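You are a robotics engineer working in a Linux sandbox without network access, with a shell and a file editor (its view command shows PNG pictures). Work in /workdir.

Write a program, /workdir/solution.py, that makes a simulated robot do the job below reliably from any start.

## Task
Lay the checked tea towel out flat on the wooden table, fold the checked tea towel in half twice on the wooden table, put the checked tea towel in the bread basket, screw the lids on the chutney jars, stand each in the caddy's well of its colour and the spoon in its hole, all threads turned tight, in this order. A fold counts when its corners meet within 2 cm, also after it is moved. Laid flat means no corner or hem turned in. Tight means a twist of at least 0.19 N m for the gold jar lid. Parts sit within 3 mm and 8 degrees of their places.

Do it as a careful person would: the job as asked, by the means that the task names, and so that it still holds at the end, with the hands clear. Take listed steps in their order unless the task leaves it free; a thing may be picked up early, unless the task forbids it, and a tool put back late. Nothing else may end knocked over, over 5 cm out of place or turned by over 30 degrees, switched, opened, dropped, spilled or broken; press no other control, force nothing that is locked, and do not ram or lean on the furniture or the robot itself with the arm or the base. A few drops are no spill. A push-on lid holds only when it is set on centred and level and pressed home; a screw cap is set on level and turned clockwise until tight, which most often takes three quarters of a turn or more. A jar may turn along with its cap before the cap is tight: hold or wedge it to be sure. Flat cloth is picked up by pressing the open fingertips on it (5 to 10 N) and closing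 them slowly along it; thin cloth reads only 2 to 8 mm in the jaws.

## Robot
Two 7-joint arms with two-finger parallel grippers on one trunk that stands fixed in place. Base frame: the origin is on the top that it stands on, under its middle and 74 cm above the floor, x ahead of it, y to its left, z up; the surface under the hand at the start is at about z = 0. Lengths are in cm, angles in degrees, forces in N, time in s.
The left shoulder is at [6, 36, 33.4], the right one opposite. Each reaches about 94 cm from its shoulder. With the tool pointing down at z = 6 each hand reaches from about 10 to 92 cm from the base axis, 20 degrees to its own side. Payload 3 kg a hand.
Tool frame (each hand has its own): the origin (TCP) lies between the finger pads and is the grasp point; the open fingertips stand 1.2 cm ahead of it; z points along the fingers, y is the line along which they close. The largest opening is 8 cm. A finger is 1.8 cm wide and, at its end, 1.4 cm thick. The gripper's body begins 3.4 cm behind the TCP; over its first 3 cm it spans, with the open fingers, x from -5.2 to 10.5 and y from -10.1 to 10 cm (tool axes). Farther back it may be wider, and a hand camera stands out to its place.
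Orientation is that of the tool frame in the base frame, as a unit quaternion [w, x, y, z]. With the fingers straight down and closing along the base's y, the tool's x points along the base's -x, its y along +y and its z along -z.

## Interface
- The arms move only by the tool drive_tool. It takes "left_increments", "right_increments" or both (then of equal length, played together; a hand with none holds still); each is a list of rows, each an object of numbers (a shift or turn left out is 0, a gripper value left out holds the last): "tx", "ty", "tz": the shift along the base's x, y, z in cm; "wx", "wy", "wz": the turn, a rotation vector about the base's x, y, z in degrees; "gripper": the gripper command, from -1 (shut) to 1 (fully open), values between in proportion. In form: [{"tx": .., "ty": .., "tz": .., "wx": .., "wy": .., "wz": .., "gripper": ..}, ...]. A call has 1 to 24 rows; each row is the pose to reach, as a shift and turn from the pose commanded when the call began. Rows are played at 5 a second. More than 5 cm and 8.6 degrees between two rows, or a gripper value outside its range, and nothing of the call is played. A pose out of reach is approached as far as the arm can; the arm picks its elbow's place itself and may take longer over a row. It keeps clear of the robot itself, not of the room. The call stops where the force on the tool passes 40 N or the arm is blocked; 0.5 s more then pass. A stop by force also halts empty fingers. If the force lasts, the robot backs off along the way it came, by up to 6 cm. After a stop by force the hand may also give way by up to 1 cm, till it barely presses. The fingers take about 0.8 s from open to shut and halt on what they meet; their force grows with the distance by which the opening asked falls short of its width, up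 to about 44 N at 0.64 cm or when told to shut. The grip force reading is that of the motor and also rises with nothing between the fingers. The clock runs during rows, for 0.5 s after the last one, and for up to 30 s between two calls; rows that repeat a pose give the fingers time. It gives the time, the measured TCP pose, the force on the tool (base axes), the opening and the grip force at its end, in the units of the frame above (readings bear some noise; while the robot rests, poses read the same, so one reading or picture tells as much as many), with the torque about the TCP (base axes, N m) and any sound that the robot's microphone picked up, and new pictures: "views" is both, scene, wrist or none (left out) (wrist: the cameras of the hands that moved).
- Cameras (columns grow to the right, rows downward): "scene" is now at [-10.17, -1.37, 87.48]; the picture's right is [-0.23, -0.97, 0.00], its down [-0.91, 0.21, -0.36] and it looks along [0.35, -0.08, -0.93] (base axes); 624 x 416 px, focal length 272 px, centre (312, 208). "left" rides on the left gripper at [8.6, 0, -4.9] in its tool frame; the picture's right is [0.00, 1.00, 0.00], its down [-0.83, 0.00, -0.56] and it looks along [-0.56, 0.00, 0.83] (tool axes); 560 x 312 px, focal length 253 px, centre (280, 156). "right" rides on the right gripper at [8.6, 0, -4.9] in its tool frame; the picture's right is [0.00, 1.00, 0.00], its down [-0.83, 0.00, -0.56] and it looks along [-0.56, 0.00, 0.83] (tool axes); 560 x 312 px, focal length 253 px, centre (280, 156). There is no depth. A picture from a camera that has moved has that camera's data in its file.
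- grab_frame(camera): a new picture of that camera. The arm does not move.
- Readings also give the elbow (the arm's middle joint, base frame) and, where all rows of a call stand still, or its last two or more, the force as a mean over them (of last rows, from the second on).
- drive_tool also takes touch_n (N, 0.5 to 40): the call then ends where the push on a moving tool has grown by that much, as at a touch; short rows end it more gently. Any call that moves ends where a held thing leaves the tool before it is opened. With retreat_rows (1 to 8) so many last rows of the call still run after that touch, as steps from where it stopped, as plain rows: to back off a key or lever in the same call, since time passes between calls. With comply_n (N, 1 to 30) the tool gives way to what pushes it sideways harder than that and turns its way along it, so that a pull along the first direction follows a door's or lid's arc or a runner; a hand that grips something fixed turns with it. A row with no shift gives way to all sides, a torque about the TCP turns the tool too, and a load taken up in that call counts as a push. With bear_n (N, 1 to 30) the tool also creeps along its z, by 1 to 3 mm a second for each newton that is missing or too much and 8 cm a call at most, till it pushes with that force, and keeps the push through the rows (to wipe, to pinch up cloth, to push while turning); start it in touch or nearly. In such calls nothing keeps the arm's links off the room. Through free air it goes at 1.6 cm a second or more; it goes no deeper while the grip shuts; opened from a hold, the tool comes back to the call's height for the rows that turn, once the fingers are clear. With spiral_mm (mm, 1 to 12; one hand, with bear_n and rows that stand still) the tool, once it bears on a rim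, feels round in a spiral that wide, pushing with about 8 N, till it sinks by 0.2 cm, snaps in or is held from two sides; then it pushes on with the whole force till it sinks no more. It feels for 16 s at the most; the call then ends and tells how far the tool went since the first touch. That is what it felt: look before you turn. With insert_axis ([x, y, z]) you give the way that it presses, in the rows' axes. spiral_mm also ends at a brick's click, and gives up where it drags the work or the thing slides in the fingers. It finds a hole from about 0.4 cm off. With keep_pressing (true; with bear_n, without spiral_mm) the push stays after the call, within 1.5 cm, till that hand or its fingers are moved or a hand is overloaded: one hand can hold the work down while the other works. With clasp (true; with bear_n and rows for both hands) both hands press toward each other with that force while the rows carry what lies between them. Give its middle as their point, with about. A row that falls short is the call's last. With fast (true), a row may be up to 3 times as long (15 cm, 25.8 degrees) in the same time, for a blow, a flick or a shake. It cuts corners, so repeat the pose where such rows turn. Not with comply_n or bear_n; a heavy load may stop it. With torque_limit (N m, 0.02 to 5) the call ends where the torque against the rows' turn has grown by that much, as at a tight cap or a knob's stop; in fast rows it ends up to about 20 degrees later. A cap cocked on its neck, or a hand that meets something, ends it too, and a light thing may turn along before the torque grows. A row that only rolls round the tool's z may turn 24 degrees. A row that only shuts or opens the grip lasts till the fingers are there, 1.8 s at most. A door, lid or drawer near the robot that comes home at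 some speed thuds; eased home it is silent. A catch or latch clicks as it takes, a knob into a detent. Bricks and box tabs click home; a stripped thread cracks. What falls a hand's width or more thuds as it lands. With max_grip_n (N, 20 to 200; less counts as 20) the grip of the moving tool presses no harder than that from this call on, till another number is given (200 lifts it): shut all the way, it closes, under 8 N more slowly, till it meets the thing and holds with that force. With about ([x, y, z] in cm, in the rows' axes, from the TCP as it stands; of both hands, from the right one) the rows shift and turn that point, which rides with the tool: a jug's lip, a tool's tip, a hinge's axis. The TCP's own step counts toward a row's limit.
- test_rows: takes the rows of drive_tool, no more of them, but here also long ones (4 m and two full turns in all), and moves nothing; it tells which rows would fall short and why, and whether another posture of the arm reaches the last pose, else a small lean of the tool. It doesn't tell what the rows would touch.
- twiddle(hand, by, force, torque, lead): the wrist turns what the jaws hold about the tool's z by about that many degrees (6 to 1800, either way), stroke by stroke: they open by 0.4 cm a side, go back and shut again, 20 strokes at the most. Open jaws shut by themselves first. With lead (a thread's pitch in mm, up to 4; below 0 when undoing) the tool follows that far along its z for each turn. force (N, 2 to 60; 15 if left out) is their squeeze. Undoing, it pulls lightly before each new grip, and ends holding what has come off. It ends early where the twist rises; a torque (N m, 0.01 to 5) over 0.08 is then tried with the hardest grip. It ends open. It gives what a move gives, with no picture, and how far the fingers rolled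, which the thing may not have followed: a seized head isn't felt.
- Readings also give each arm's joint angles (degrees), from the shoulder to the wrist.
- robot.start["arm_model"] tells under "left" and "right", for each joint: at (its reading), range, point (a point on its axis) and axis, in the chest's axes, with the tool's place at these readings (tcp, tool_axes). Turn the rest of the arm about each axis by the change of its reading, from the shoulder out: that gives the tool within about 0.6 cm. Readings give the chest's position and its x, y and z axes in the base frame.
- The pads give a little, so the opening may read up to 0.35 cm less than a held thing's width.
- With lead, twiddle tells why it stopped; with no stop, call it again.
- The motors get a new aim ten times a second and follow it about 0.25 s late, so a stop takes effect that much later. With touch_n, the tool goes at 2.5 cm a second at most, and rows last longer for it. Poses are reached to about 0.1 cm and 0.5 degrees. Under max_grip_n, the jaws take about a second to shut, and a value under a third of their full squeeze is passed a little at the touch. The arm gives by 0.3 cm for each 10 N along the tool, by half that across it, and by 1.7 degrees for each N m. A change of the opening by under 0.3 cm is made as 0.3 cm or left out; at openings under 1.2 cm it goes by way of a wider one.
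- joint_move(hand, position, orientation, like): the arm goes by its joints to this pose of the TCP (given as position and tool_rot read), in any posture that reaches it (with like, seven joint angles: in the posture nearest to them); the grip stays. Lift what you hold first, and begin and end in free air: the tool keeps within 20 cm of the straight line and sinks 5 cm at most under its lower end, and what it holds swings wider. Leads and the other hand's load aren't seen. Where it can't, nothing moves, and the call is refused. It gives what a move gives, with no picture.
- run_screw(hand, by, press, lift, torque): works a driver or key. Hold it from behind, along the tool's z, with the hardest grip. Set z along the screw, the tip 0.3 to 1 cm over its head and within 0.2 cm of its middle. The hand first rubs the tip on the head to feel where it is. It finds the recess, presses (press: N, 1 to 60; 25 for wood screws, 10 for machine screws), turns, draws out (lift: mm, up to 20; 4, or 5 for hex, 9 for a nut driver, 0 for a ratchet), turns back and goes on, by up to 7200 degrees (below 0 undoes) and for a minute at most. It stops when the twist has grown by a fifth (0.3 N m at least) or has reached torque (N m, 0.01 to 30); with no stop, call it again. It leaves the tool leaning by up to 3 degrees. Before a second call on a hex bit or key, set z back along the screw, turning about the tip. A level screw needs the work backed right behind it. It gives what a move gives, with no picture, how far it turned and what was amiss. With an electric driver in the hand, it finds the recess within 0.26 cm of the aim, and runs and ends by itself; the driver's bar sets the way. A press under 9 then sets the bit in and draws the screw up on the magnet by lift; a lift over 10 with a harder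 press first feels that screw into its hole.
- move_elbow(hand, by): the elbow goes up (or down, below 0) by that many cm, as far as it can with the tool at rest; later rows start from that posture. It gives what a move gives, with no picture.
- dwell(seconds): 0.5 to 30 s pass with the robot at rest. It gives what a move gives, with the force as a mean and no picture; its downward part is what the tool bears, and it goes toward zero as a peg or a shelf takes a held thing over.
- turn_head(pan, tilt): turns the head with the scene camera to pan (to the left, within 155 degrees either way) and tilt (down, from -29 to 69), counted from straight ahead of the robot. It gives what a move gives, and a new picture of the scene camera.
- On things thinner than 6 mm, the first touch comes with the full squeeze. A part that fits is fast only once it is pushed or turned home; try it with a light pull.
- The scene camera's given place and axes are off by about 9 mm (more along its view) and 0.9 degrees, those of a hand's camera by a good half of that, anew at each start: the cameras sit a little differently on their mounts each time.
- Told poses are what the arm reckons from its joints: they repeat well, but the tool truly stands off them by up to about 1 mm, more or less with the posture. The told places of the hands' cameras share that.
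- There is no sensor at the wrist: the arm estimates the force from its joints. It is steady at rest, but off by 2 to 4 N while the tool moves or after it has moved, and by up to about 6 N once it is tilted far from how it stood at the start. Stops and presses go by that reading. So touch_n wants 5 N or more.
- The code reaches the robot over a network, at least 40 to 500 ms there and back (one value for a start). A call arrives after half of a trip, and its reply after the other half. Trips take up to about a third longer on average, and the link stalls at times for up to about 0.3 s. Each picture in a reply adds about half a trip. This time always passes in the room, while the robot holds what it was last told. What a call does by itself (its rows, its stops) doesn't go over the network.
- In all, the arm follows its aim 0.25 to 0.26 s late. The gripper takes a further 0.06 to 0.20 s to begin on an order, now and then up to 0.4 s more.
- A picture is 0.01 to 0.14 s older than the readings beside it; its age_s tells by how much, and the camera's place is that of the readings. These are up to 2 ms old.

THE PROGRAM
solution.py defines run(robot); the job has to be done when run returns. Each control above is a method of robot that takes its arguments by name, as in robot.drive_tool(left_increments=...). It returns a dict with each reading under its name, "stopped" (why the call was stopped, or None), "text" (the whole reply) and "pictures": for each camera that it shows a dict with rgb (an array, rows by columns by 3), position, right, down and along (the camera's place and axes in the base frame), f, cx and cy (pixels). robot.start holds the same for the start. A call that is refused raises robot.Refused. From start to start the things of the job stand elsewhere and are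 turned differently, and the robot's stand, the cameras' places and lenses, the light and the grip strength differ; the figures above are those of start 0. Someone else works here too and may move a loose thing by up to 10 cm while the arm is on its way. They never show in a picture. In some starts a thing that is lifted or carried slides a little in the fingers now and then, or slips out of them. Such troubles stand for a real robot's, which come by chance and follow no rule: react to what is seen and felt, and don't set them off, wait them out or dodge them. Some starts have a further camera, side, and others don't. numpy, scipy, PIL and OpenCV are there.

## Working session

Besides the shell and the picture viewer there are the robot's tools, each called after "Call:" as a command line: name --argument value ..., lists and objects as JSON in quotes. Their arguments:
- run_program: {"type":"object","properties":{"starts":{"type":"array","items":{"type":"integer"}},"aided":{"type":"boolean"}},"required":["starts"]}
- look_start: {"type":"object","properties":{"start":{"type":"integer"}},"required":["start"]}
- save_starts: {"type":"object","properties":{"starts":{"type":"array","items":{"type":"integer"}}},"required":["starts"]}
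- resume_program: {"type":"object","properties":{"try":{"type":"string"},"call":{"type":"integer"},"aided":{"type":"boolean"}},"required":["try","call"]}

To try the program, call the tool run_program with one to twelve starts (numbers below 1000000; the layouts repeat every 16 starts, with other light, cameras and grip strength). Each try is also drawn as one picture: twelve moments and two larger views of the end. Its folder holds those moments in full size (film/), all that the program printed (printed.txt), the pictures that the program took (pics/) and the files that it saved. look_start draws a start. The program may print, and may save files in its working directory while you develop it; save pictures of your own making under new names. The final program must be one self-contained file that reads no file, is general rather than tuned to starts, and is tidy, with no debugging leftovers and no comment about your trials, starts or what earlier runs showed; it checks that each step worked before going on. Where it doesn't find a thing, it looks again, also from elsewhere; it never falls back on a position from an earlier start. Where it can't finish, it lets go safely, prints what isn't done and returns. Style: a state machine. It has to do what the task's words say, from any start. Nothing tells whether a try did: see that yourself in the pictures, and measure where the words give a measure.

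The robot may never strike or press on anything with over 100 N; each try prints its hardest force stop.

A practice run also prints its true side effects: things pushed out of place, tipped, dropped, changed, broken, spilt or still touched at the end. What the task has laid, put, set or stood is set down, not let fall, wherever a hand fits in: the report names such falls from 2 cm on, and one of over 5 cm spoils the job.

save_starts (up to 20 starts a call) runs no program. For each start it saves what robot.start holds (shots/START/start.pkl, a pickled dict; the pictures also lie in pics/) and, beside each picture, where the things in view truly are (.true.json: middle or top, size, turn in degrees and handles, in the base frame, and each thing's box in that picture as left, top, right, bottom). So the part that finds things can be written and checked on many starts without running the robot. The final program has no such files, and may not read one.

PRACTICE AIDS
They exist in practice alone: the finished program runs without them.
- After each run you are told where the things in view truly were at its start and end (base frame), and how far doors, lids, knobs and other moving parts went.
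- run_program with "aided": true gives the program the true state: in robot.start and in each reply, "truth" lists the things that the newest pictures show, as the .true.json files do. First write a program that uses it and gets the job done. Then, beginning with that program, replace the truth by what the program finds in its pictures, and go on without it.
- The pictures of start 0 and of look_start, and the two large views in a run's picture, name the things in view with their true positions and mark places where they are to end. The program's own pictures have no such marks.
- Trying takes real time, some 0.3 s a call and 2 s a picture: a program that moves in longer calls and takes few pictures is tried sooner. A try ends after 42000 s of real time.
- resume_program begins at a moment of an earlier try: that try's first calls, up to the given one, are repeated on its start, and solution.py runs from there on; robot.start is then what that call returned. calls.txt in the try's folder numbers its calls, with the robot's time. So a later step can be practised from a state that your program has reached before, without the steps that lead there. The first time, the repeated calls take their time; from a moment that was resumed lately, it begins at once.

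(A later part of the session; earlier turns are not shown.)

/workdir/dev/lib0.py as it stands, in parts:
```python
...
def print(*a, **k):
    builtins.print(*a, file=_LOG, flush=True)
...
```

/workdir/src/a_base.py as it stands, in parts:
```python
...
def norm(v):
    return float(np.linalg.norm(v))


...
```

```bash
cd /workdir; cat > /tmp/chk.py <<'E'
import numpy as np, itertools
R={120:([[30.5,-51.8,0.8],[30.6,-51.5,0.6],[29.7,-51.8,1.7],[30.4,-52.3,0.9]],(23.3,1.8,-78),(23.9,-1.1),(19.6,.9),(26.8,2.5)),
129:([[27.0,-51.9,0.9],[27.2,-51.6,0.7],[27.0,-51.4,1.5],[27.4,-51.8,1.0]],(23.9,1.7,-74),(24.6,-1.1),(20.3,.7),(27.5,2.6)),
130:([[30.9,-48.3,1.0],[31.1,-48.3,0.8],[30.4,-48.4,1.7],[31.1,-48.8,1.1]],(20.6,4.9,-80),(21.1,2.1),(16.9,4.2),(24.3,5.5)),
131:([[31.8,-49.5,0.9],[31.9,-49.3,0.8],[32.0,-49.9,1.6],[32.2,-50.1,0.9]],(20.5,2.8,-87),(20.8,-.1),(16.8,2.7),(24.2,2.9)),
132:([[29.0,-47.8,0.8],[29.3,-47.7,0.6],[28.8,-47.9,2.1],[29.2,-48.3,0.9]],(23.5,3.0,-89),(23.6,0),(19.8,2.9),(27.3,3.1)),
133:([[26.5,-49.3,0.8],[26.5,-49.2,0.6],[26.0,-48.9,1.4],[26.8,-49.2,0.9]],(19.6,1.9,-118),(18.2,-.7),(16.3,3.7),(22.9,.1)),
134:([[32.4,-49.1,0.9],[32.3,-49.0,0.8],[32.1,-49.3,1.6],[32.8,-50.0,0.9]],(20.7,4.1,-80),(21.2,1.2),(17,3.5),(24.4,4.8)),
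135:([[27.7,-49.9,0.9],[27.7,-50.0,0.7],[27.4,-50.2,1.5],[27.9,-50.3,1.0]],(18.1,4.0,-104),(17.5,1.3),(14.6,4.8),(21.8,3.1)),
136:([[30.2,-51.5,0.8],[30.2,-51.5,0.7],[29.6,-51.6,1.8],[30.3,-51.9,1.0]],(23.3,1.7,-78),(23.9,-1.2),(19.8,.9),(26.9,2.4)),
137:([[30.9,-49.6,0.9],[31.3,-49.5,0.7],[30.4,-49.3,1.7],[31.3,-49.9,0.9]],(20.8,2.1,-101),(20.3,-.8),(17.2,2.8),(24.4,1.4)),
138:([[32.9,-53.1,1.4],[29.7,-52.8,2.4],[33.3,-52.1,0.6],[32.3,-52.2,0.8]],(24.1,3.8,-100),(23.5,1.0),(20.5,4.5),(27.8,3.2)),
139:([[30.2,-49.6,1.7],[30.3,-49.9,1.3],[30.4,-49.3,1.0],[30.3,-49.5,0.6]],(23.4,5.0,-103),(22.7,2.1),(19.8,5.7),(27,4.2))}
for s,(c,(x,y,a),sp,g,r) in R.items():
    c=np.array(c); d=max(np.linalg.norm(p-q) for p,q in itertools.combinations(c,2))
    t=np.radians(a); u=np.array([np.cos(t),np.sin(t)]); v=np.array([-u[1],u[0]]); m=np.array([x,y])
    print(s,'spread %.2f'%d,'spoon %.2f'%np.linalg.norm(m+2.92*u-sp),'jars',np.round([(np.array(g)-m)@v,(np.array(g)-m)@u,(np.array(r)-m)@v,(np.array(r)-m)@u],2))
E
python3 /tmp/chk.py; python3 dev/stages.py 217; cat dev/stages.py; cat dev/pl.py; cat dev/turn.py
```

```text
120 spread 1.45 spoon 0.04 jars [-3.81  0.11  3.57  0.04]
129 spread 0.85 spoon 0.11 jars [-3.74 -0.03  3.71  0.13]
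130 spread 1.14 spoon 0.08 jars [-3.77  0.05  3.75  0.05]
131 spread 1.00 spoon 0.15 jars [-3.7  -0.09  3.7   0.09]
132 spread 1.59 spoon 0.09 jars [-3.7   0.04  3.8  -0.03]
133 spread 0.99 spoon 0.04 jars [-3.76 -0.04  3.76  0.04]
134 spread 1.21 spoon 0.03 jars [-3.75 -0.05  3.77 -0.05]
135 spread 0.88 spoon 0.17 jars [-3.59  0.07  3.81 -0.02]
136 spread 1.26 spoon 0.04 jars [-3.59  0.05  3.67  0.06]
137 spread 1.36 spoon 0.07 jars [-3.67 -0.    3.67  0.  ]
138 spread 4.09 spoon 0.12 jars [-3.67 -0.06  3.75 -0.05]
139 spread 1.11 spoon 0.07 jars [-3.67  0.13  3.69 -0.03]
exec(open('/workdir/dev/off.py').read())
from multiprocessing import Pool
cv2.setNumThreads(1)
def one(d):
    L=cached(d); best={}
    for n in names(d):
        k=int(n.split('_')[0]); p=json.load(open('/workdir/runs/%s/pics/%s.json'%(d,n)))['position']
        if k<130 or p[2]<33 or not (p[0]>44 and n.endswith('left') or p[1]<-45 and abs(p[2]-42)<1): continue
        v=view(d,n,L); z=1.5 if p[1]<0 else .2; T=Towel(v,vec(54,32) if p[1]>0 else vec(*p[:2]),32,z=z)
        if not T.found: continue
        box,s=T.rectangle(); size=np.sort([box.depth,box.breadth])
        for st in (1,2,3):
            if np.abs(size-SIZE[st]).max()<2.5 and (st!=2 or box.breadth>box.depth): best[4 if p[1]<0 else st]=topmap(v,box.centre,22 if st<3 else 14,z,'%s e%.2f'%(d.split('start')[1],T.evenness(box)),165)
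    return np.vstack([best.get(i,np.zeros((165,165,3),np.uint8)) for i in (1,2,3,4)])
with Pool(2) as P: R=P.map(one,[os.path.basename(x) for x in sorted(glob.glob('/workdir/runs/%s_start*'%sys.argv[1]))])
sheet(R,len(R))
import glob,json,os,sys
# pl.py rundir from to : list the pictures between two calls
d='runs/'+sys.argv[1]; a,b=int(sys.argv[2]),int(sys.argv[3])
T={int(l.split()[0]):float(l.split()[1]) for l in open(d+'/calls.txt') if l[0].isdigit()}
fs=sorted(glob.glob(d+'/pics/*.json'),key=lambda f:int(os.path.basename(f).split('_')[0]))
for f in fs:
    n=os.path.basename(f)[:-5]; k=int(n.split('_')[0])
    if a<=k<=b: print(n, 't%d'%T.get(k,0), [round(x) for x in json.load(open(f))['position']], end=' | ')
print()
import sys,glob,pickle,numpy as np
for d in sorted(glob.glob('/workdir/runs/%s_*'%sys.argv[1])):
    try: A=pickle.load(open(d+'/truth.pkl','rb'))
    except Exception: continue
    out=[]
    for col in ('cilantro','tomato'):
        seq=[]
        for t,T in A:
            j=[x for x in T if col in x['name']]; L=[x for x in T if 'gold' in x['name']]
            if not j or not L: continue
            j=j[0]; l=min(L,key=lambda x:np.linalg.norm(np.array(x['centre'][:2])-j['centre'][:2]))
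            if np.linalg.norm(np.array(l['centre'][:2])-j['centre'][:2])<.3 and l['centre'][2]-j['centre'][2]<2.75: seq.append(l['yaw']-j['yaw'])
        if seq: out.append('%s %d (first %d last %d)'%(col[:4],(seq[0]-seq[-1])%360,seq[0],seq[-1]))
    print(d.split('_')[-1],*out)
```

View /tmp/m.png

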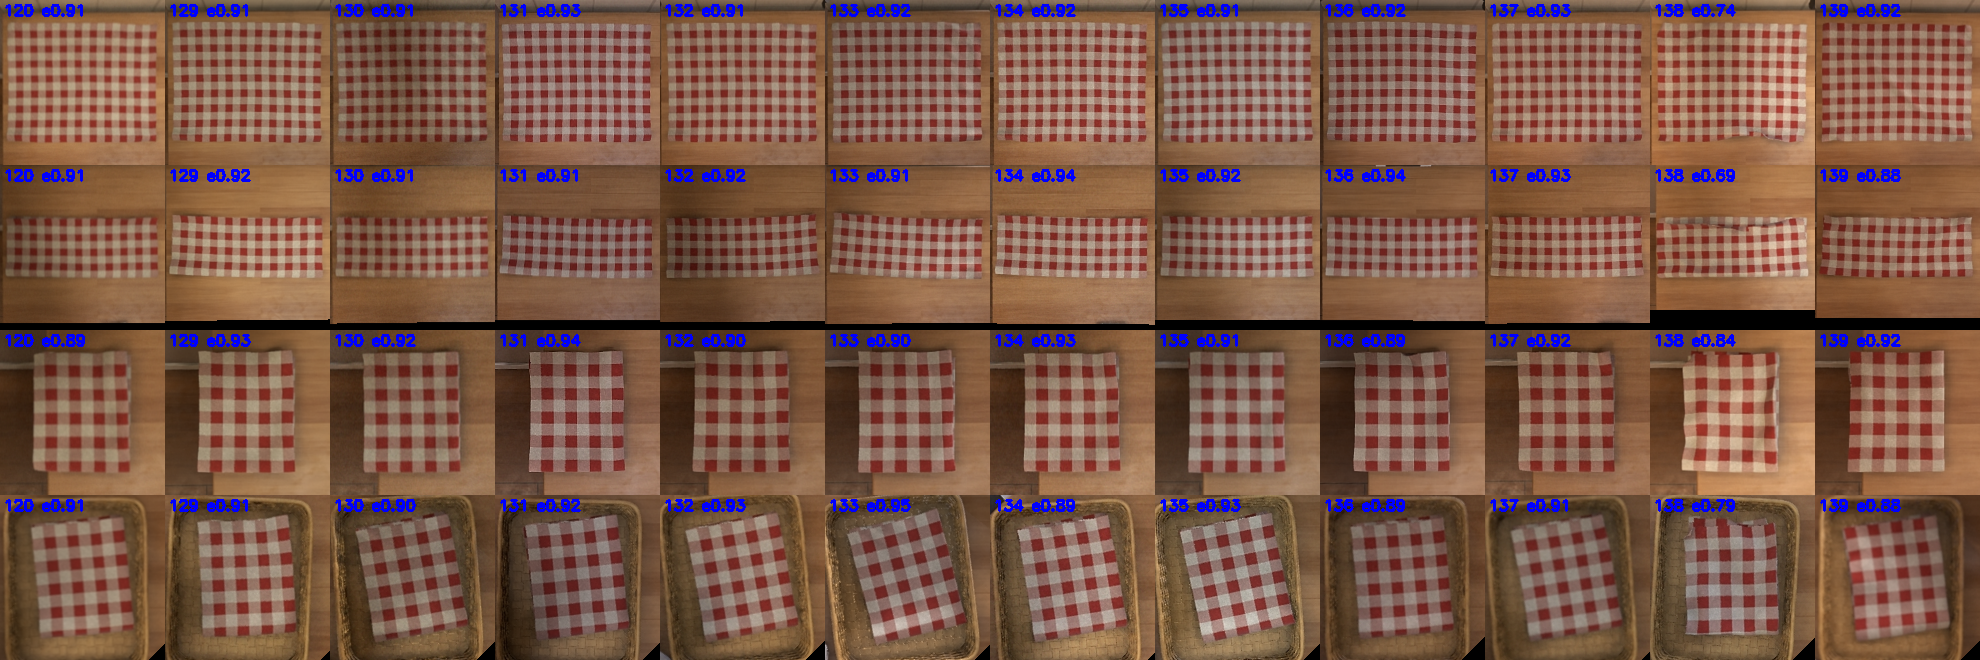

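View /workdir/runs/217_start138/film.png

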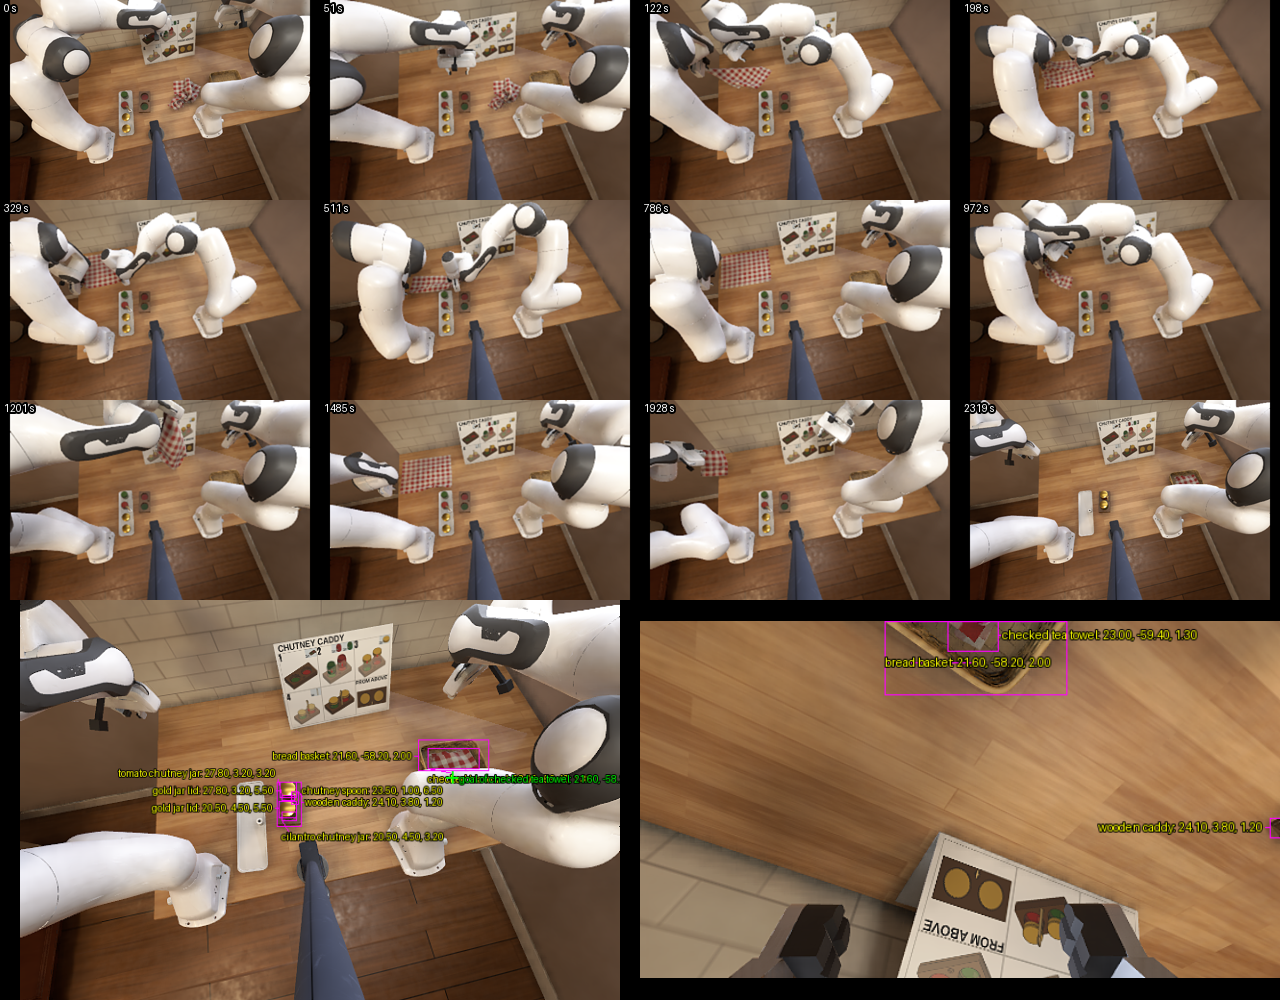

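```bash
cd /workdir; cat dev/trace.py | head -40; ls runs/217_start131; cat runs/217_start131/printed.txt; grep -n -i -E "stop" runs/217_start131/calls.txt | cut -c1-220 | tail -80
```

```text
exec(open('/workdir/dev/off.py').read())
# trace.py run_start:first:last ... : maps of the survey pictures
cv2.setNumThreads(1); ims=[]
for spec in sys.argv[1:]:
    d,a,b=spec.split(':'); L=cached(d)
    for n in names(d):
        k=int(n.split('_')[0])
        if not int(a)<=k<=int(b) or not n.endswith('left'): continue
        if json.load(open('/workdir/runs/%s/pics/%s.json'%(d,n)))['position'][2]<33: continue
        v=view(d,n,L); T=Towel(v,vec(54,32),32); t=''
        if T.found:
            box,s=T.rectangle(); e=T.evenness(box) if min(box.depth,box.breadth)>8 else 0; t='s%.1f e%.2f'%(s,e)
            print(d[-2:],k,box.centre.round(1),'%.1fx%.1f y%.1f'%(box.depth,box.breadth,box.yaw),t,end=' | ')
        ims.append(topmap(v,vec(54,31),26,.15,'%s %d %s'%(d.split('start')[1],k,t),270))
sheet(ims,7)
calls.txt
film
film.png
pics
printed.txt
solution.py
cap_jar: the fingers missed the lid
The job is done.
```

```bash
cd /workdir; cat src/h_jars.py
```

```text
# ---------------------------------------------------------------- the jars and the spoon

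BENCH = vec(22, 10)  # about the middle between the tray and the caddy
LOOKOUTS = [(BENCH + shift, 36) for shift in ((0, 0), (6, -9), (7, 7), (-4, -5), (18, 0))]  # place and height of the camera
FAR_LOOKOUTS = [(vec(*xy), 36) for xy in ((44, 24), (58, 14), (38, -12), (28, 28), (36, -28))]
FREE_SPOTS = [vec(42, 5), vec(45, 15), vec(39, -8)]  # where a fallen lid or jar is set down
LID_OPENING = 6.5
THREAD_DEPTH = 0.23  # a lid sinks at least this far as it runs down its thread
SPOON_GRIP_HEIGHT, SPOON_LEAN = 8.3, -40.0
SPOON_WAITS = pose((55, 37), 11, 35, SPOON_LEAN)
OPEN, CAPPED, TIGHT, STOOD = "open", "capped", "tight", "stood"


class JarWork:
    """States for the jars and the spoon. Each one returns the state that follows.

    The spoon stands too close to the jars for a hand to work on them, so the left hand takes it
    first and holds it aside while the right hand closes the jars and stands them in the caddy.
    """

    def __init__(self, worker):
        self.worker = worker
        self.caddy = None
        self.jars = dict.fromkeys(COLOURS, BENCH)  # the middles of the jars that are known to stand
        self.stage = dict.fromkeys(COLOURS, OPEN)
        self.lids = []  # (middle, level of the top) of the loose lids that are known to lie flat
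        self.lid_faces = UP  # which way the top of a stray lid is thought to face
        self.loose_height = {}  # colour: the hand's height while it bore on the lid before the first turn
        self.holder = None
        self.spoon_tip = None  # where the held spoon's tip is from the TCP, ahead and to the left
        self.spoon_grasp = None  # the pose at which the left hand took the spoon
        self.spoon_turn = 0.0  # how far that was turned from square to its bowl
        self.spoon_lean = SPOON_LEAN  # the hand's lean that holds the spoon upright
        self.spoon_stood = False
        self.spoon_slant = np.zeros(2)  # how far its bowl then is from over the hole
        self.colour = COLOURS[0]  # the jar that is being worked on
        self.taken_at = None  # the pose at which the right hand took what it holds

    def undone(self):
        steps = [f"screwing the lid on the {c} jar" for c in COLOURS if self.stage[c] in (OPEN, CAPPED)]
        steps += [f"standing the {c} jar in its well" for c in COLOURS if self.stage[c] != STOOD]
        return steps + ([] if self.spoon_stood and not self.spoon_leans() else ["standing the spoon upright in its hole"])

    # ---- looking

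    def search_all(self, hand, finders, lookouts=LOOKOUTS):
        """Looks down from one place after another until each finder has seen what it is after; returns what they saw."""
        found = [None] * len(finders)
        for xy, height in lookouts:
            with contextlib.suppress(Setback):
                view = self.worker.look_down(hand, xy, height, -26.0)
                found = [find(view) if seen is None else seen for find, seen in zip(finders, found)]
            if all(seen is not None for seen in found):
                break
        return found

    def search(self, hand, find, what, lookouts=LOOKOUTS):
        found, = self.search_all(hand, [find], lookouts)
        if found is None:
            raise Setback(f"{what} is not to be seen")
        return found

    def calibrate_cameras(self):
        """Learns how each hand's camera sits, from views of the caddy at several turns and heights."""
        worker = self.worker
        worker.move(left=[pose((45, 10), 32, -20), PARKED["left"]], right=PARKED["right"])
        for hand, side in (("right", 1), ("left", -1)):
            worker.lenses[hand].mount = np.zeros(6)
            self.caddy = Caddy(*self.search(hand, lambda view: find_empty_wells(view, BENCH, 25), "the caddy"))
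            sightings = []
            for yaw, ahead, height, lean in ((140, 0, 23, -22), (105, 5, 34, -30), (90, -3, 23, -24),
                                             (40, -9, 24, -12), (10, 4, 34, -32), (-25, 0, 23, -30)):
                goal = view_pose(self.caddy.centre + ahead * toward(side * yaw), height, side * yaw, lean)
                path = worker.route(hand, goal, 16.0)
                if path is not None:
                    worker.move(**{hand: path})
                    view = worker.view(hand)
                    wells = find_empty_wells(view, self.caddy.centre, 12)
                    sightings += [] if wells is None else [(view, np.array(wells))]
            if len(sightings) < 3 or calibrate(worker.lenses[hand], sightings) > 0.25:
                raise Setback(f"the {hand} camera's views of the caddy don't agree")
            worker.park(hand)

    def take_stock(self):
        """Notes where the caddy and the jars are, and forgets lids that are no longer where they were."""
        finders = [partial(self.jar_in, colour=c, reach=30 if self.stage[c] == OPEN else 1.5) for c in self.jars]
        finders += [partial(find_lid, near=xy, top=top, reach=1.5) for xy, top in self.lids]
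        caddy, *places = self.search_all("right", [self.caddy_in] + finders)
        self.lids = [(xy, top) for xy, (_, top) in zip(places[len(self.jars):], self.lids) if xy is not None]
        for colour, xy in list(zip(self.jars, places)):
            if xy is not None:
                self.jars[colour] = xy
            elif self.stage[colour] == CAPPED:
                self.stage[colour] = OPEN
            elif self.stage[colour] != OPEN:
                del self.jars[colour]
            if self.stage[colour] in (TIGHT, STOOD):
                self.stage[colour] = STOOD if xy is not None and norm(xy - self.caddy.wells[colour]) < 1.0 else TIGHT
        if not self.misses_lid() and any(seen is None for seen in [caddy] + places):
            raise Setback("a jar or the caddy is not to be seen")

    def known_lids(self):
        return self.lids + [(xy, TRAY_FLOOR + CLOSED_JAR_HEIGHT) for c, xy in self.jars.items() if self.stage[c] != OPEN]

    def misses_lid(self):
        return len(self.known_lids()) < len(COLOURS)

    def caddy_in(self, view):
        """Notes and returns the caddy, from its empty wells and from the lids of the jars in it; None if it isn't seen."""
        options = [[], []]
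        for places, (colour, near) in zip(options, self.caddy.wells.items()):
            if self.stage[colour] != STOOD:
                places += [find_well(view, xy) for xy in find_discs(view, colour, WELL_FLOOR, 2.1, near, 14)]
            if self.stage[colour] in (TIGHT, STOOD):
                places += find_lids(view, near, WELL_FLOOR + CLOSED_JAR_HEIGHT, 14)
        caddies = [Caddy(green, red) for green, red in itertools.product(*options)
                   if green is not None and red is not None and abs(norm(red - green) - 2 * WELL_OFFSET) < 0.5]
        caddies = [caddy for caddy in caddies if caddy.along @ self.caddy.along > 0.5]
        if not caddies:
            return None
        self.caddy = min(caddies, key=lambda caddy: norm(caddy.centre - self.caddy.centre))
        return self.caddy

    def find_caddy(self, hand):
        self.search(hand, self.caddy_in, "the caddy", [(self.caddy.centre, 24)] + LOOKOUTS)

    def jar_in(self, view, colour, reach=2.0):
        if self.stage[colour] == OPEN:
            return find_open_jar(view, colour, self.jars[colour], reach, self.caddy)
        return find_lid(view, self.jars[colour], TRAY_FLOOR + CLOSED_JAR_HEIGHT, reach)

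    def find_jar(self):
        """Measures where the jar that is being worked on stands, from straight above it."""
        jar = self.jar_in(self.worker.look_down("right", self.jars[self.colour], 21, over=11), self.colour)
        if jar is None:
            raise Setback(f"the {self.colour} jar is no longer where it was")
        self.jars[self.colour] = jar
        return jar

    def look_at_stray(self):
        """The middle of a lid that has gone astray, the way its top faces, and the colour of its jar if it is on one."""
        worker, known, views = self.worker, self.known_lids(), []
        spot = self.search("right", partial(find_stray, known=known), "a lid", LOOKOUTS + FAR_LOOKOUTS)
        for ahead, left, lean in ((2, 11, -26), (10, 0, -40), (2, -11, -26), (-9, 0, 0)):
            with contextlib.suppress(OutOfReach):
                worker.travel("right", [view_pose(spot + ahead * toward(yaw) + left * toward(yaw + 90), 25, yaw, lean)
                                        for yaw in (70, 35, 105, 0)], over=15, opening=8.0)
                views.append(worker.view("right"))
        found = measure_stray(views, known)
        if found is None:
            raise Setback("the stray lid cannot be made out")
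        middle, axis = found
        axes = [axis * np.sign(axis[2])] if abs(axis[2]) > 0.4 else [axis, -axis]
        lost = [colour for colour in COLOURS if colour not in self.jars]
        if not lost or middle[2] < LID_RADIUS - 0.7:
            return middle, max(axes, key=lambda axis: axis @ self.lid_faces), None
        return middle, *max(itertools.product(axes, lost), key=lambda choice: chutney_under(views, middle, *choice))

    def posts(self, but=vec(np.inf, 0)):
        """What stands on the table, as upright posts, leaving out the thing at `but`."""
        posts = [(*xy, LID_RADIUS, 6.3) for xy in self.jars.values()] + [(*xy, LID_RADIUS, z) for xy, z in self.lids]
        posts = [post for post in posts if norm(post[:2] - but) > 1.5]
        if norm(self.holder - but) > 1.5:
            posts.append((*self.holder, 1.2, HOLDER_TOP))
        if norm(self.caddy.centre - but) > 6.5:
            posts += [(*(self.caddy.centre + d * self.caddy.along), 4.4, CADDY_TOP) for d in (-4, 0, 4)]
        return posts

    def holds_spoon(self):
        return self.spoon_tip is not None and self.worker.holds("left", 0.4, 1.2)

    def spoon_leans(self):
        return norm(self.spoon_slant) > 0.33

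    # ---- states

    def get_ready(self):
        def both_lids(view):
            lids = [(xy, TRAY_FLOOR + LID_HEIGHT) for xy in find_lids(view, BENCH, TRAY_FLOOR + LID_HEIGHT, 30)]
            return lids if len(lids) == len(COLOURS) else None

        self.calibrate_cameras()
        self.lids = self.search("right", both_lids, "a lid")
        self.take_stock()
        self.worker.park("right")
        self.worker.posts["tray"] = [(*xy, *size) for xy in self.jars.values() for size in ((5.0, 2.7), (2.7, 5.7))]

    def choose_step(self):
        if self.spoon_stood:
            return self.check_result
        if not self.holds_spoon():
            return self.take_spoon if self.spoon_grasp is None else self.pick_up_spoon
        if all(stage == STOOD for stage in self.stage.values()):
            return self.stand_spoon
        self.worker.raise_elbows(*HANDS)
        if not self.misses_lid():
            self.take_stock()
        if self.misses_lid():
            return self.set_upright
        for stage, state, order in ((CAPPED, self.screw_lid, COLOURS), (OPEN, self.cap_jar, COLOURS),
                                    (TIGHT, self.stand_jar, COLOURS[::-1])):
            for self.colour in order:
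                if self.stage[self.colour] == stage:
                    return state
        return self.choose_step

    def take_spoon(self):
        worker = self.worker
        worker.park("left")
        self.take_stock()
        worker.park("right")
        self.holder = self.search("left", lambda view: find_spoon(view, BENCH, 22, self.caddy), "the spoon")
        square = nearest_turn(heading(self.jars["green"] - self.jars["red"]) - 90, -90, 180)
        yaws = sorted(range(-130, -45, 3), key=lambda yaw: abs(yaw - square) / 100 - min(1.0, clearance(
            pose(self.holder, SPOON_GRIP_HEIGHT, yaw, SPOON_LEAN), 3, self.posts(self.holder))))
        looks = [view_pose(self.holder + 6.5 * toward(yaw), 26, yaw, SPOON_LEAN) for yaw in yaws]
        yaw = worker.travel("left", looks, SPOON_TOP + 4, opening=3.0)[3]
        foot = find_spoon(worker.view("left"), self.holder, 2.5, self.caddy)
        if foot is None:
            raise Setback("the spoon is no longer where it was")

        grasp = self.reach_for_spoon(pose(foot, SPOON_GRIP_HEIGHT, yaw, SPOON_LEAN))
        self.holder, self.spoon_tip, self.spoon_turn, self.spoon_lean = foot, np.zeros(2), yaw - square, SPOON_LEAN
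        worker.move(left=shifted(grasp, z=3), step=1.0)
        worker.move(left=[shifted(grasp, z=7), view_pose(foot, grasp[2] + 16.3, yaw, SPOON_LEAN)], step=2.5)
        socket = find_hole(worker.view("left"), foot, HOLDER_TOP)
        offset = (foot if socket is None else socket) - grasp[:2]
        self.spoon_tip = vec(offset @ toward(yaw), offset @ toward(yaw + 90))
        worker.move(left=[pose((40, 22), 16, yaw, SPOON_LEAN), SPOON_WAITS], step=3.0)
        return self.choose_step

    def reach_for_spoon(self, grasp):
        """Takes the standing spoon by its stem; returns the hand's pose."""
        worker, before = self.worker, backed_off(grasp, 5)
        worker.move(left=[at_height(before, SPOON_TOP + 4), before], opening=3.0)
        if not worker.move(left=grasp, step=1.5, touch_n=8):
            worker.move(left=before)
            raise Setback("something is in the way to the spoon")
        return self.close_on_spoon()

    def close_on_spoon(self):
        worker = self.worker
        worker.grip("left", 0, max_grip_n=30)
        if not worker.holds("left", 0.4, 1.2):
            self.let_go_of_spoon()
            raise Setback("the fingers missed the spoon")
        self.spoon_grasp = worker.pose("left")
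        return self.spoon_grasp

    def let_go_of_spoon(self):
        self.spoon_tip = None
        for opening in (1.2, 3.0):
            self.worker.grip("left", opening)
        away = backed_off(self.worker.pose("left"), 4.5)
        self.worker.move(left=[away, at_height(away, SPOON_TOP + 4)], step=2.0)

    def pick_up_spoon(self):
        """Takes the fallen spoon aslant, so that the wrist can turn it upright. Without room for that, it is moved first."""
        worker, self.spoon_tip = self.worker, None
        worker.park("right")
        worker.move(left=at_height(worker.pose("left"), 20), opening=3.0)
        try:
            tip, bowl = self.search("left", find_fallen_spoon, "the spoon", [(vec(55, 32), 36), (vec(40, 22), 34)] + LOOKOUTS)
        except Setback:
            return self.check_result if set(self.stage.values()) == {STOOD} else self.take_spoon
        middle, across = (tip + bowl)[:2] / 2, left_of(unit(bowl - tip))
        ends = measure_spoon([worker.look_down("left", middle + side * across, 24, over=12) for side in (-4.5, 4.5)])
        if ends is None:
            raise Setback("the spoon is no longer where it was")
        above = worker.travel("left", [shifted(p, z=1.5) for p in self.spoon_grasps(*ends)], over=12, opening=2.4, step=3.0)
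        worker.feel_down("left", above[2] - 2.6, step=0.25)
        worker.move(left=shifted(worker.pose("left"), z=0.12))
< truncated lines 275-341 >
        worker.travel("right", [pose(jar, rest + 1.8, yaw, lean) for yaw in (90, 50, 130)], over=10)
        if worker.feel_down("right", rest - 1.0, step=0.3) > rest + 0.2:  # it stands on the neck's rim
            worker.play({"right": [{"tz": 0.0}] * 2}, bear_n=10, spiral_mm=4, insert_axis=[0.0, 0.0, -1.0])
        if not rest - 0.9 < worker.pose("right")[2] < rest + 1.4:
            raise Setback("the lid did not come to rest on the jar")
        self.stage[self.colour] = CAPPED
        self.loose_height.pop(self.colour, None)
        self.let_go(11)
        return self.screw_lid

    def press_on_lid(self, jar):
        """Sets the open fingertips on the lid and bears on it; returns the hand's height."""
        worker, lowest = self.worker, CLOSED_JAR_HEIGHT + FINGERTIP
        starts = [pose(jar, lowest + 2.4, mid_yaw("right", jar) + turn) for turn in (135, 100, 60)]
        worker.travel("right", starts, over=lowest + 2.4, opening=3.6)
        if not lowest - 0.4 < worker.feel_down("right", lowest - 0.5, step=0.4) < lowest + 1.9:
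            raise Setback("the fingertips did not meet the lid")
        worker.play({"right": [{"tz": 0.0}] * 6}, bear_n=30)
        return worker.pose("right")[2]

    def turn_lid(self, jar, angle):
        """Turns the lid while the press keeps the jar from turning along, then eases off."""
        worker, sign = self.worker, math.copysign(1, angle)
        worker.play({"right": [{"wz": sign * 10.0 * i} for i in range(1, 5)]}, bear_n=30)
        drift, count = jar - worker.pose("right")[:2], math.ceil((abs(angle) - 40) / 13)
        rows = [{"wz": (angle - sign * 40) * i / count, "tx": drift[0] * min(1, i / 4), "ty": drift[1] * min(1, i / 4)}
                for i in range(1, count + 1)]
        worker.play({"right": rows}, bear_n=30)

    def ease_off(self):
        self.worker.play({"right": [{"tz": z} for z in (0.5, 1.0, 2.4)]})

    def screw_lid(self):
        """Runs the lid down its thread, then turns on under a firm press till the jar slips on its base."""
        jar = self.find_jar()
        loose = self.loose_height.setdefault(self.colour, self.press_on_lid(jar))
        for stroke, angle in enumerate((-235, -235, -235, -235)):
            self.turn_lid(jar, angle)
            self.ease_off()
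            if loose - self.press_on_lid(jar) > THREAD_DEPTH and stroke > 0:
                self.turn_lid(jar, -60)
                self.worker.play({"right": [{"tz": -0.2, "wz": -6.0 * i} for i in range(-1, 9) if i]})
                self.ease_off()
                self.stage[self.colour] = TIGHT if self.holds_spoon() else CAPPED  # a slipping spoon cuts a stroke short
                return self.choose_step
        self.ease_off()
        return self.reseat_lid

    def reseat_lid(self):
        """Undoes a lid that would not run down, lifts it off and sets it on anew."""
        worker, jar = self.worker, self.find_jar()
        for _ in range(3):
            worker.travel("right", pose(jar, 9.3, mid_yaw("right", jar) - 110), over=9.3, opening=3.6)
            worker.feel_down("right", CLOSED_JAR_HEIGHT + FINGERTIP - 0.5, step=0.4)
            self.turn_lid(jar, 200)
            self.ease_off()
        self.lids.append((self.find_jar(), TRAY_FLOOR + JAR_HEIGHT + 0.7))
        self.stage[self.colour] = OPEN
        return self.cap_jar

    def stand_jar(self):
        worker = self.worker
        self.find_caddy("right")
        jar, well = self.find_jar(), self.caddy.wells[self.colour]
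        posts, z = self.posts(jar), TRAY_FLOOR + CLOSED_JAR_HEIGHT - 1.0
        across = nearest_turn(self.caddy.yaw + 90, 160, 180)
        yaws = sorted(np.arange(across - 180, across + 41, 10), key=lambda yaw: abs(yaw - across) / 300 - min(
            0.8, clearance(pose(jar, z, yaw), LID_OPENING, posts)))
        worker.travel("right", [pose(jar, z + 4, yaw) for yaw in yaws], over=z + 4, opening=LID_OPENING)
        if worker.feel_down("right", z, step=1.0) > z + 0.4:
            raise Setback("the fingers did not get down beside the jar")
        self.close_on("jar")
        del self.jars[self.colour]

        seated = self.taken_at[2] - TRAY_FLOOR + WELL_FLOOR
        path = self.way_to_well(jar, well, seated + 3.3, across)
        worker.lift("right", path[0][2], step=1.5)
        worker.move(right=path, step=2.5)
        for force in (6, 9, 13, 17):
            if worker.feel_down("right", seated - 0.7, step=0.35, force=force) < seated + 0.3:
                break
        if worker.pose("right")[2] > seated + 1.2:
            raise Setback("the jar did not slide into its well")
        worker.move(right=shifted(worker.pose("right"), z=0.1))
        self.let_go(12)
        view = worker.look_down("right", well, 21, over=12)
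        if find_lid(view, well, WELL_FLOOR + CLOSED_JAR_HEIGHT, reach=1.0) is None:
            raise Setback("the jar does not stand in its well")
        self.jars[self.colour], self.stage[self.colour] = well, STOOD
        return self.choose_step

    def way_to_well(self, jar, well, z, across):
        """Poses that carry a jar low round the other jar, or else over it."""
        other, = self.jars.values()
        side = toward(self.caddy.yaw) * math.copysign(1, (jar - well) @ toward(self.caddy.yaw))
        for corners in ([well + 7 * side], [jar - 7 * side, well + 7 * side]):
            points = [jar] + corners + [well]
            line = np.concatenate([np.linspace(a, b, 20) for a, b in zip(points, points[1:])])
            if np.linalg.norm(line - other, axis=1).min() > 2 * LID_RADIUS + 1.0:
                break
        else:
            points, z = [jar, well], z + 3.6
        return [pose(jar, z, self.taken_at[3])] + [pose(xy, z, across) for xy in points[1:]]

    def set_upright(self):
        """Finds a lid or a closed jar that has gone astray. Unless it is upright, it is turned toward that at a free spot."""
        worker = self.worker
        middle, axis, colour = self.look_at_stray()
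        if colour and 4.0 < middle[2] < 6.1 and (at_free_spot(middle) or norm(middle[:2] - self.caddy.wells[colour]) < 0.8):
            self.jars[colour] = middle[:2]
            return self.choose_step
        if not colour and middle[2] < 1.9 and at_free_spot(middle):
            middle, axis = with_height(middle[:2], LID_HEIGHT / 2), -UP
            worker.travel("right", [pose(middle, 4.5, yaw) for yaw in (75, 50, 100)], over=13, opening=0)
            hollow = worker.feel_down("right", FINGERTIP + 0.4, step=0.25) < FINGERTIP + 0.8
            worker.lift("right", 9)
            if not hollow:
                self.lids.append((middle[:2], LID_HEIGHT))
                return self.choose_step
        grasp, end = self.go_over_stray(middle, axis, (CLOSED_JAR_HEIGHT if colour else LID_HEIGHT) - LID_HEIGHT / 2)
        if worker.feel_down("right", grasp[2], step=0.4) > grasp[2] + 1.0:
            raise Setback("the fingers did not get down beside the stray lid")
        self.close_on("stray lid")
        worker.lift("right", 13, step=2.0)
        ends = [pose(spot, end[2], yaw, end[4]) for spot in FREE_SPOTS for yaw in (75, 50, 100)]
        worker.travel("right", [shifted(p, z=1.5) for p in ends if clearance(p, 8.0, self.posts()) > 1], over=13, step=3.0)
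        worker.feel_down("right", end[2] - 1.2, step=0.25)
        worker.move(right=shifted(worker.pose("right"), z=0.1))
        self.lid_faces = (rotation(worker.pose("right")) * rotation(grasp).inv()).apply(axis)
        worker.grip("right", 5.9)
        self.let_go(13)
        return self.set_upright

    def go_over_stray(self, middle, axis, rest, opening=7.2):
        """Brings the right hand over the best grasp of a stray lid whose middle rests at this height when it is upright.

        Returns the grasp and the pose for setting it down: upright if the hand can lean that far, else on its side or as it is.
        """
        plans, posts = [], self.posts(middle[:2])
        floor = 0.1 if at_free_spot(middle) else 1.4  # elsewhere the tray may be below
        lowest = max(0.0, middle[2] - LID_RADIUS * norm(axis[:2]) - LID_HEIGHT / 2 * abs(axis[2])) * (rest < 1)
        for yaw, lean in itertools.product(mid_yaw("right", middle) + np.arange(-130, 131, 10), range(-62, 37, 2)):
            askew = abs(axis[:2] @ toward(yaw + 90))
            tilt = math.degrees(math.atan2(axis[:2] @ toward(yaw), axis[2]))
            grasp = pose(middle, 0, yaw, lean)
            grasp[2] = max(middle[2], lowest + contact_height(grasp, 0))
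            if askew > 0.3 or room_below(grasp) < floor or room_at_back(grasp) < 0.3:
                continue
            cramped = 0.7 - min(0.7, clearance(grasp, 7.2, posts))
            for quarters, short in itertools.product(range(3), (0, 3, 6)):
                end = pose(middle, 0, yaw, lean + tilt - math.copysign(90 * quarters + short, tilt))
                end[2] = max(LID_RADIUS if quarters == 1 else rest, contact_height(end, 0))
                if abs(end[4]) < 63 and room_below(end) > 0.1:
                    plans.append((quarters + 2 * cramped + askew + short / 20 + (lean ** 2 + end[4] ** 2) / 2e4, grasp, end))
                    break
        for _, grasp, end in sorted(plans, key=lambda plan: plan[0])[:120:2]:
            path = self.worker.route("right", shifted(grasp, z=4.5), 14.0)
            if path is not None and self.worker.reaches("right", path + [grasp]):
                self.worker.move(right=path, opening=opening, step=3.0)
                return grasp, end
        raise OutOfReach("the right hand cannot get at the stray lid")

    def yaw_at_hole(self):
        """Brings the left hand near the caddy; returns the yaw at which it holds the spoon there."""
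        worker, hole = self.worker, self.caddy.hole
        worker.travel("left", pose((38, 20), 17, -90, SPOON_LEAN), over=17, step=3.0)
        for yaw in sorted(range(-150, -45, 3), key=lambda yaw: abs(yaw - self.caddy.yaw - self.spoon_turn)):
            path = [view_pose(hole, 25.5, yaw, SPOON_LEAN), pose(hole, SPOON_GRIP_HEIGHT, yaw, self.spoon_lean)]
            if worker.reaches("left", path):
                return yaw
        raise Setback("the spoon's hole is out of reach")

    def stand_spoon(self):
        worker = self.worker
        worker.park("right")
        seated, yaw = SPOON_GRIP_HEIGHT - TRAY_FLOOR + WELL_FLOOR, self.yaw_at_hole()
        for height in (34, 25.5):
            beside = self.caddy.hole + 2.0 * toward(yaw + 90) * (self.spoon_lean > 0)  # where the spoon would hide it
            worker.travel("left", view_pose(beside, height, yaw, SPOON_LEAN), over=16, step=3.0)
            view = worker.view("left")
            caddy = self.caddy_in(view)
        if caddy is None:
            raise Setback("the caddy is not to be seen")
        seen = find_hole(view, caddy.hole, CADDY_TOP - 0.1)
        self.lower_spoon(caddy.hole if seen is None else (caddy.hole + seen) / 2, yaw, seated, CADDY_TOP - WELL_FLOOR)
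        self.spoon_stood = True
        return self.check_result

    def lower_spoon(self, hole, yaw, seated, depth):
        """Feels the spoon's tip into a hole of this depth, lets go and draws the hand away.

        The spoon may have slid down in the fingers; then only a comparison of several places tells where the hole is.
        """
        worker, felt = self.worker, []
        aim = hole - self.spoon_tip[0] * toward(yaw) - self.spoon_tip[1] * toward(yaw + 90)
        places = [aim] + [aim + r * toward(yaw + a) for r in (0.3, 0.6) for a in (0, 180, 90, 270, 45, 225)]

        def feel_at(xy):
            clear = min(felt, default=seated + 1.2) + depth + 0.3
            worker.lift("left", clear, step=1.0)
            worker.move(left=pose(xy, clear, yaw, self.spoon_lean), step=2.0)
            return worker.feel_down("left", seated - 0.5, step=0.3)

        worker.move(left=pose(aim, seated + 8, yaw, self.spoon_lean), step=2.5)
        for xy in places:
            felt.append(feel_at(xy))
            if min(felt) < max(seated + depth - 0.4, max(felt) - 1.2):
                break
        else:
            worker.lift("left", 17)
            raise Setback("the spoon did not find its hole")
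        z = felt[-1] if felt[-1] == min(felt) else feel_at(places[np.argmin(felt)])
        worker.move(left=pose(aim, z + 0.1, yaw, self.spoon_lean), step=0.3)
        self.let_go_of_spoon()

    def check_result(self):
        self.find_caddy("left")
        bowl = find_bowl(self.worker.look_down("left", self.caddy.hole, 28, over=17), self.caddy.hole)
        self.spoon_stood = bowl is not None
        if not self.spoon_stood:
            raise Setback("the spoon does not stand in its hole")
        self.spoon_slant = bowl - self.caddy.hole
        return self.straighten_spoon if self.spoon_leans() else None

    def straighten_spoon(self):
        """Takes the spoon where it leans in its hole, and tips it upright."""
        worker, hole, height = self.worker, self.caddy.hole, SPOON_GRIP_HEIGHT - TRAY_FLOOR
        yaw = self.yaw_at_hole()
        ahead = self.spoon_slant @ toward(yaw)
        self.reach_for_spoon(pose(hole + ahead * toward(yaw), WELL_FLOOR + height, yaw, SPOON_LEAN))
        worker.move(left=pose(hole, worker.pose("left")[2] + 0.05, yaw, SPOON_LEAN + math.degrees(ahead / height)), step=0.2)
        self.let_go_of_spoon()
        return self.check_result

    def recover(self):
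        """Puts back what the right hand still holds, and gets it clear."""
        worker = self.worker
        if self.taken_at is not None and worker.holds("right", 4.5, 5.7):
            worker.travel("right", shifted(self.taken_at, z=2.5), over=self.taken_at[2] + 7, step=2.5)
            worker.feel_down("right", self.taken_at[2] - 1.0, step=0.4)
        if worker.pose("right")[2] < 12:
            self.let_go(12)
        self.taken_at = None

    def put_spoon_back(self):
        """Frees the left hand if it still holds the spoon: into its holder if that can be done, else onto the table."""
        worker = self.worker
        if self.holds_spoon() and self.spoon_lean == SPOON_LEAN:
            with contextlib.suppress(Setback):
                worker.park("right")
                worker.travel("left", shifted(self.spoon_grasp, z=4), over=17, step=3.0)
                self.lower_spoon(self.holder, self.spoon_grasp[3], SPOON_GRIP_HEIGHT, HOLDER_TOP - TRAY_FLOOR)
        if self.spoon_grasp is not None and worker.holds("left", 0.4, 1.2):
            level = 32.0 if self.spoon_grasp[2] > SPOON_GRIP_HEIGHT - 0.5 else self.spoon_grasp[4]
            worker.travel("left", pose((50, 30), 9, -20, level), over=17, step=3.0)
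            worker.feel_down("left", FINGERTIP, step=0.3)
            self.let_go_of_spoon()


def at_free_spot(p):
    return min(norm(p[:2] - spot) for spot in FREE_SPOTS) < 4


def backed_off(p, distance):
    """The pose that lies this far back along the fingers."""
    return np.r_[p[:3] - distance * rotation(p).apply([0, 0, 1]), p[3:]]
```

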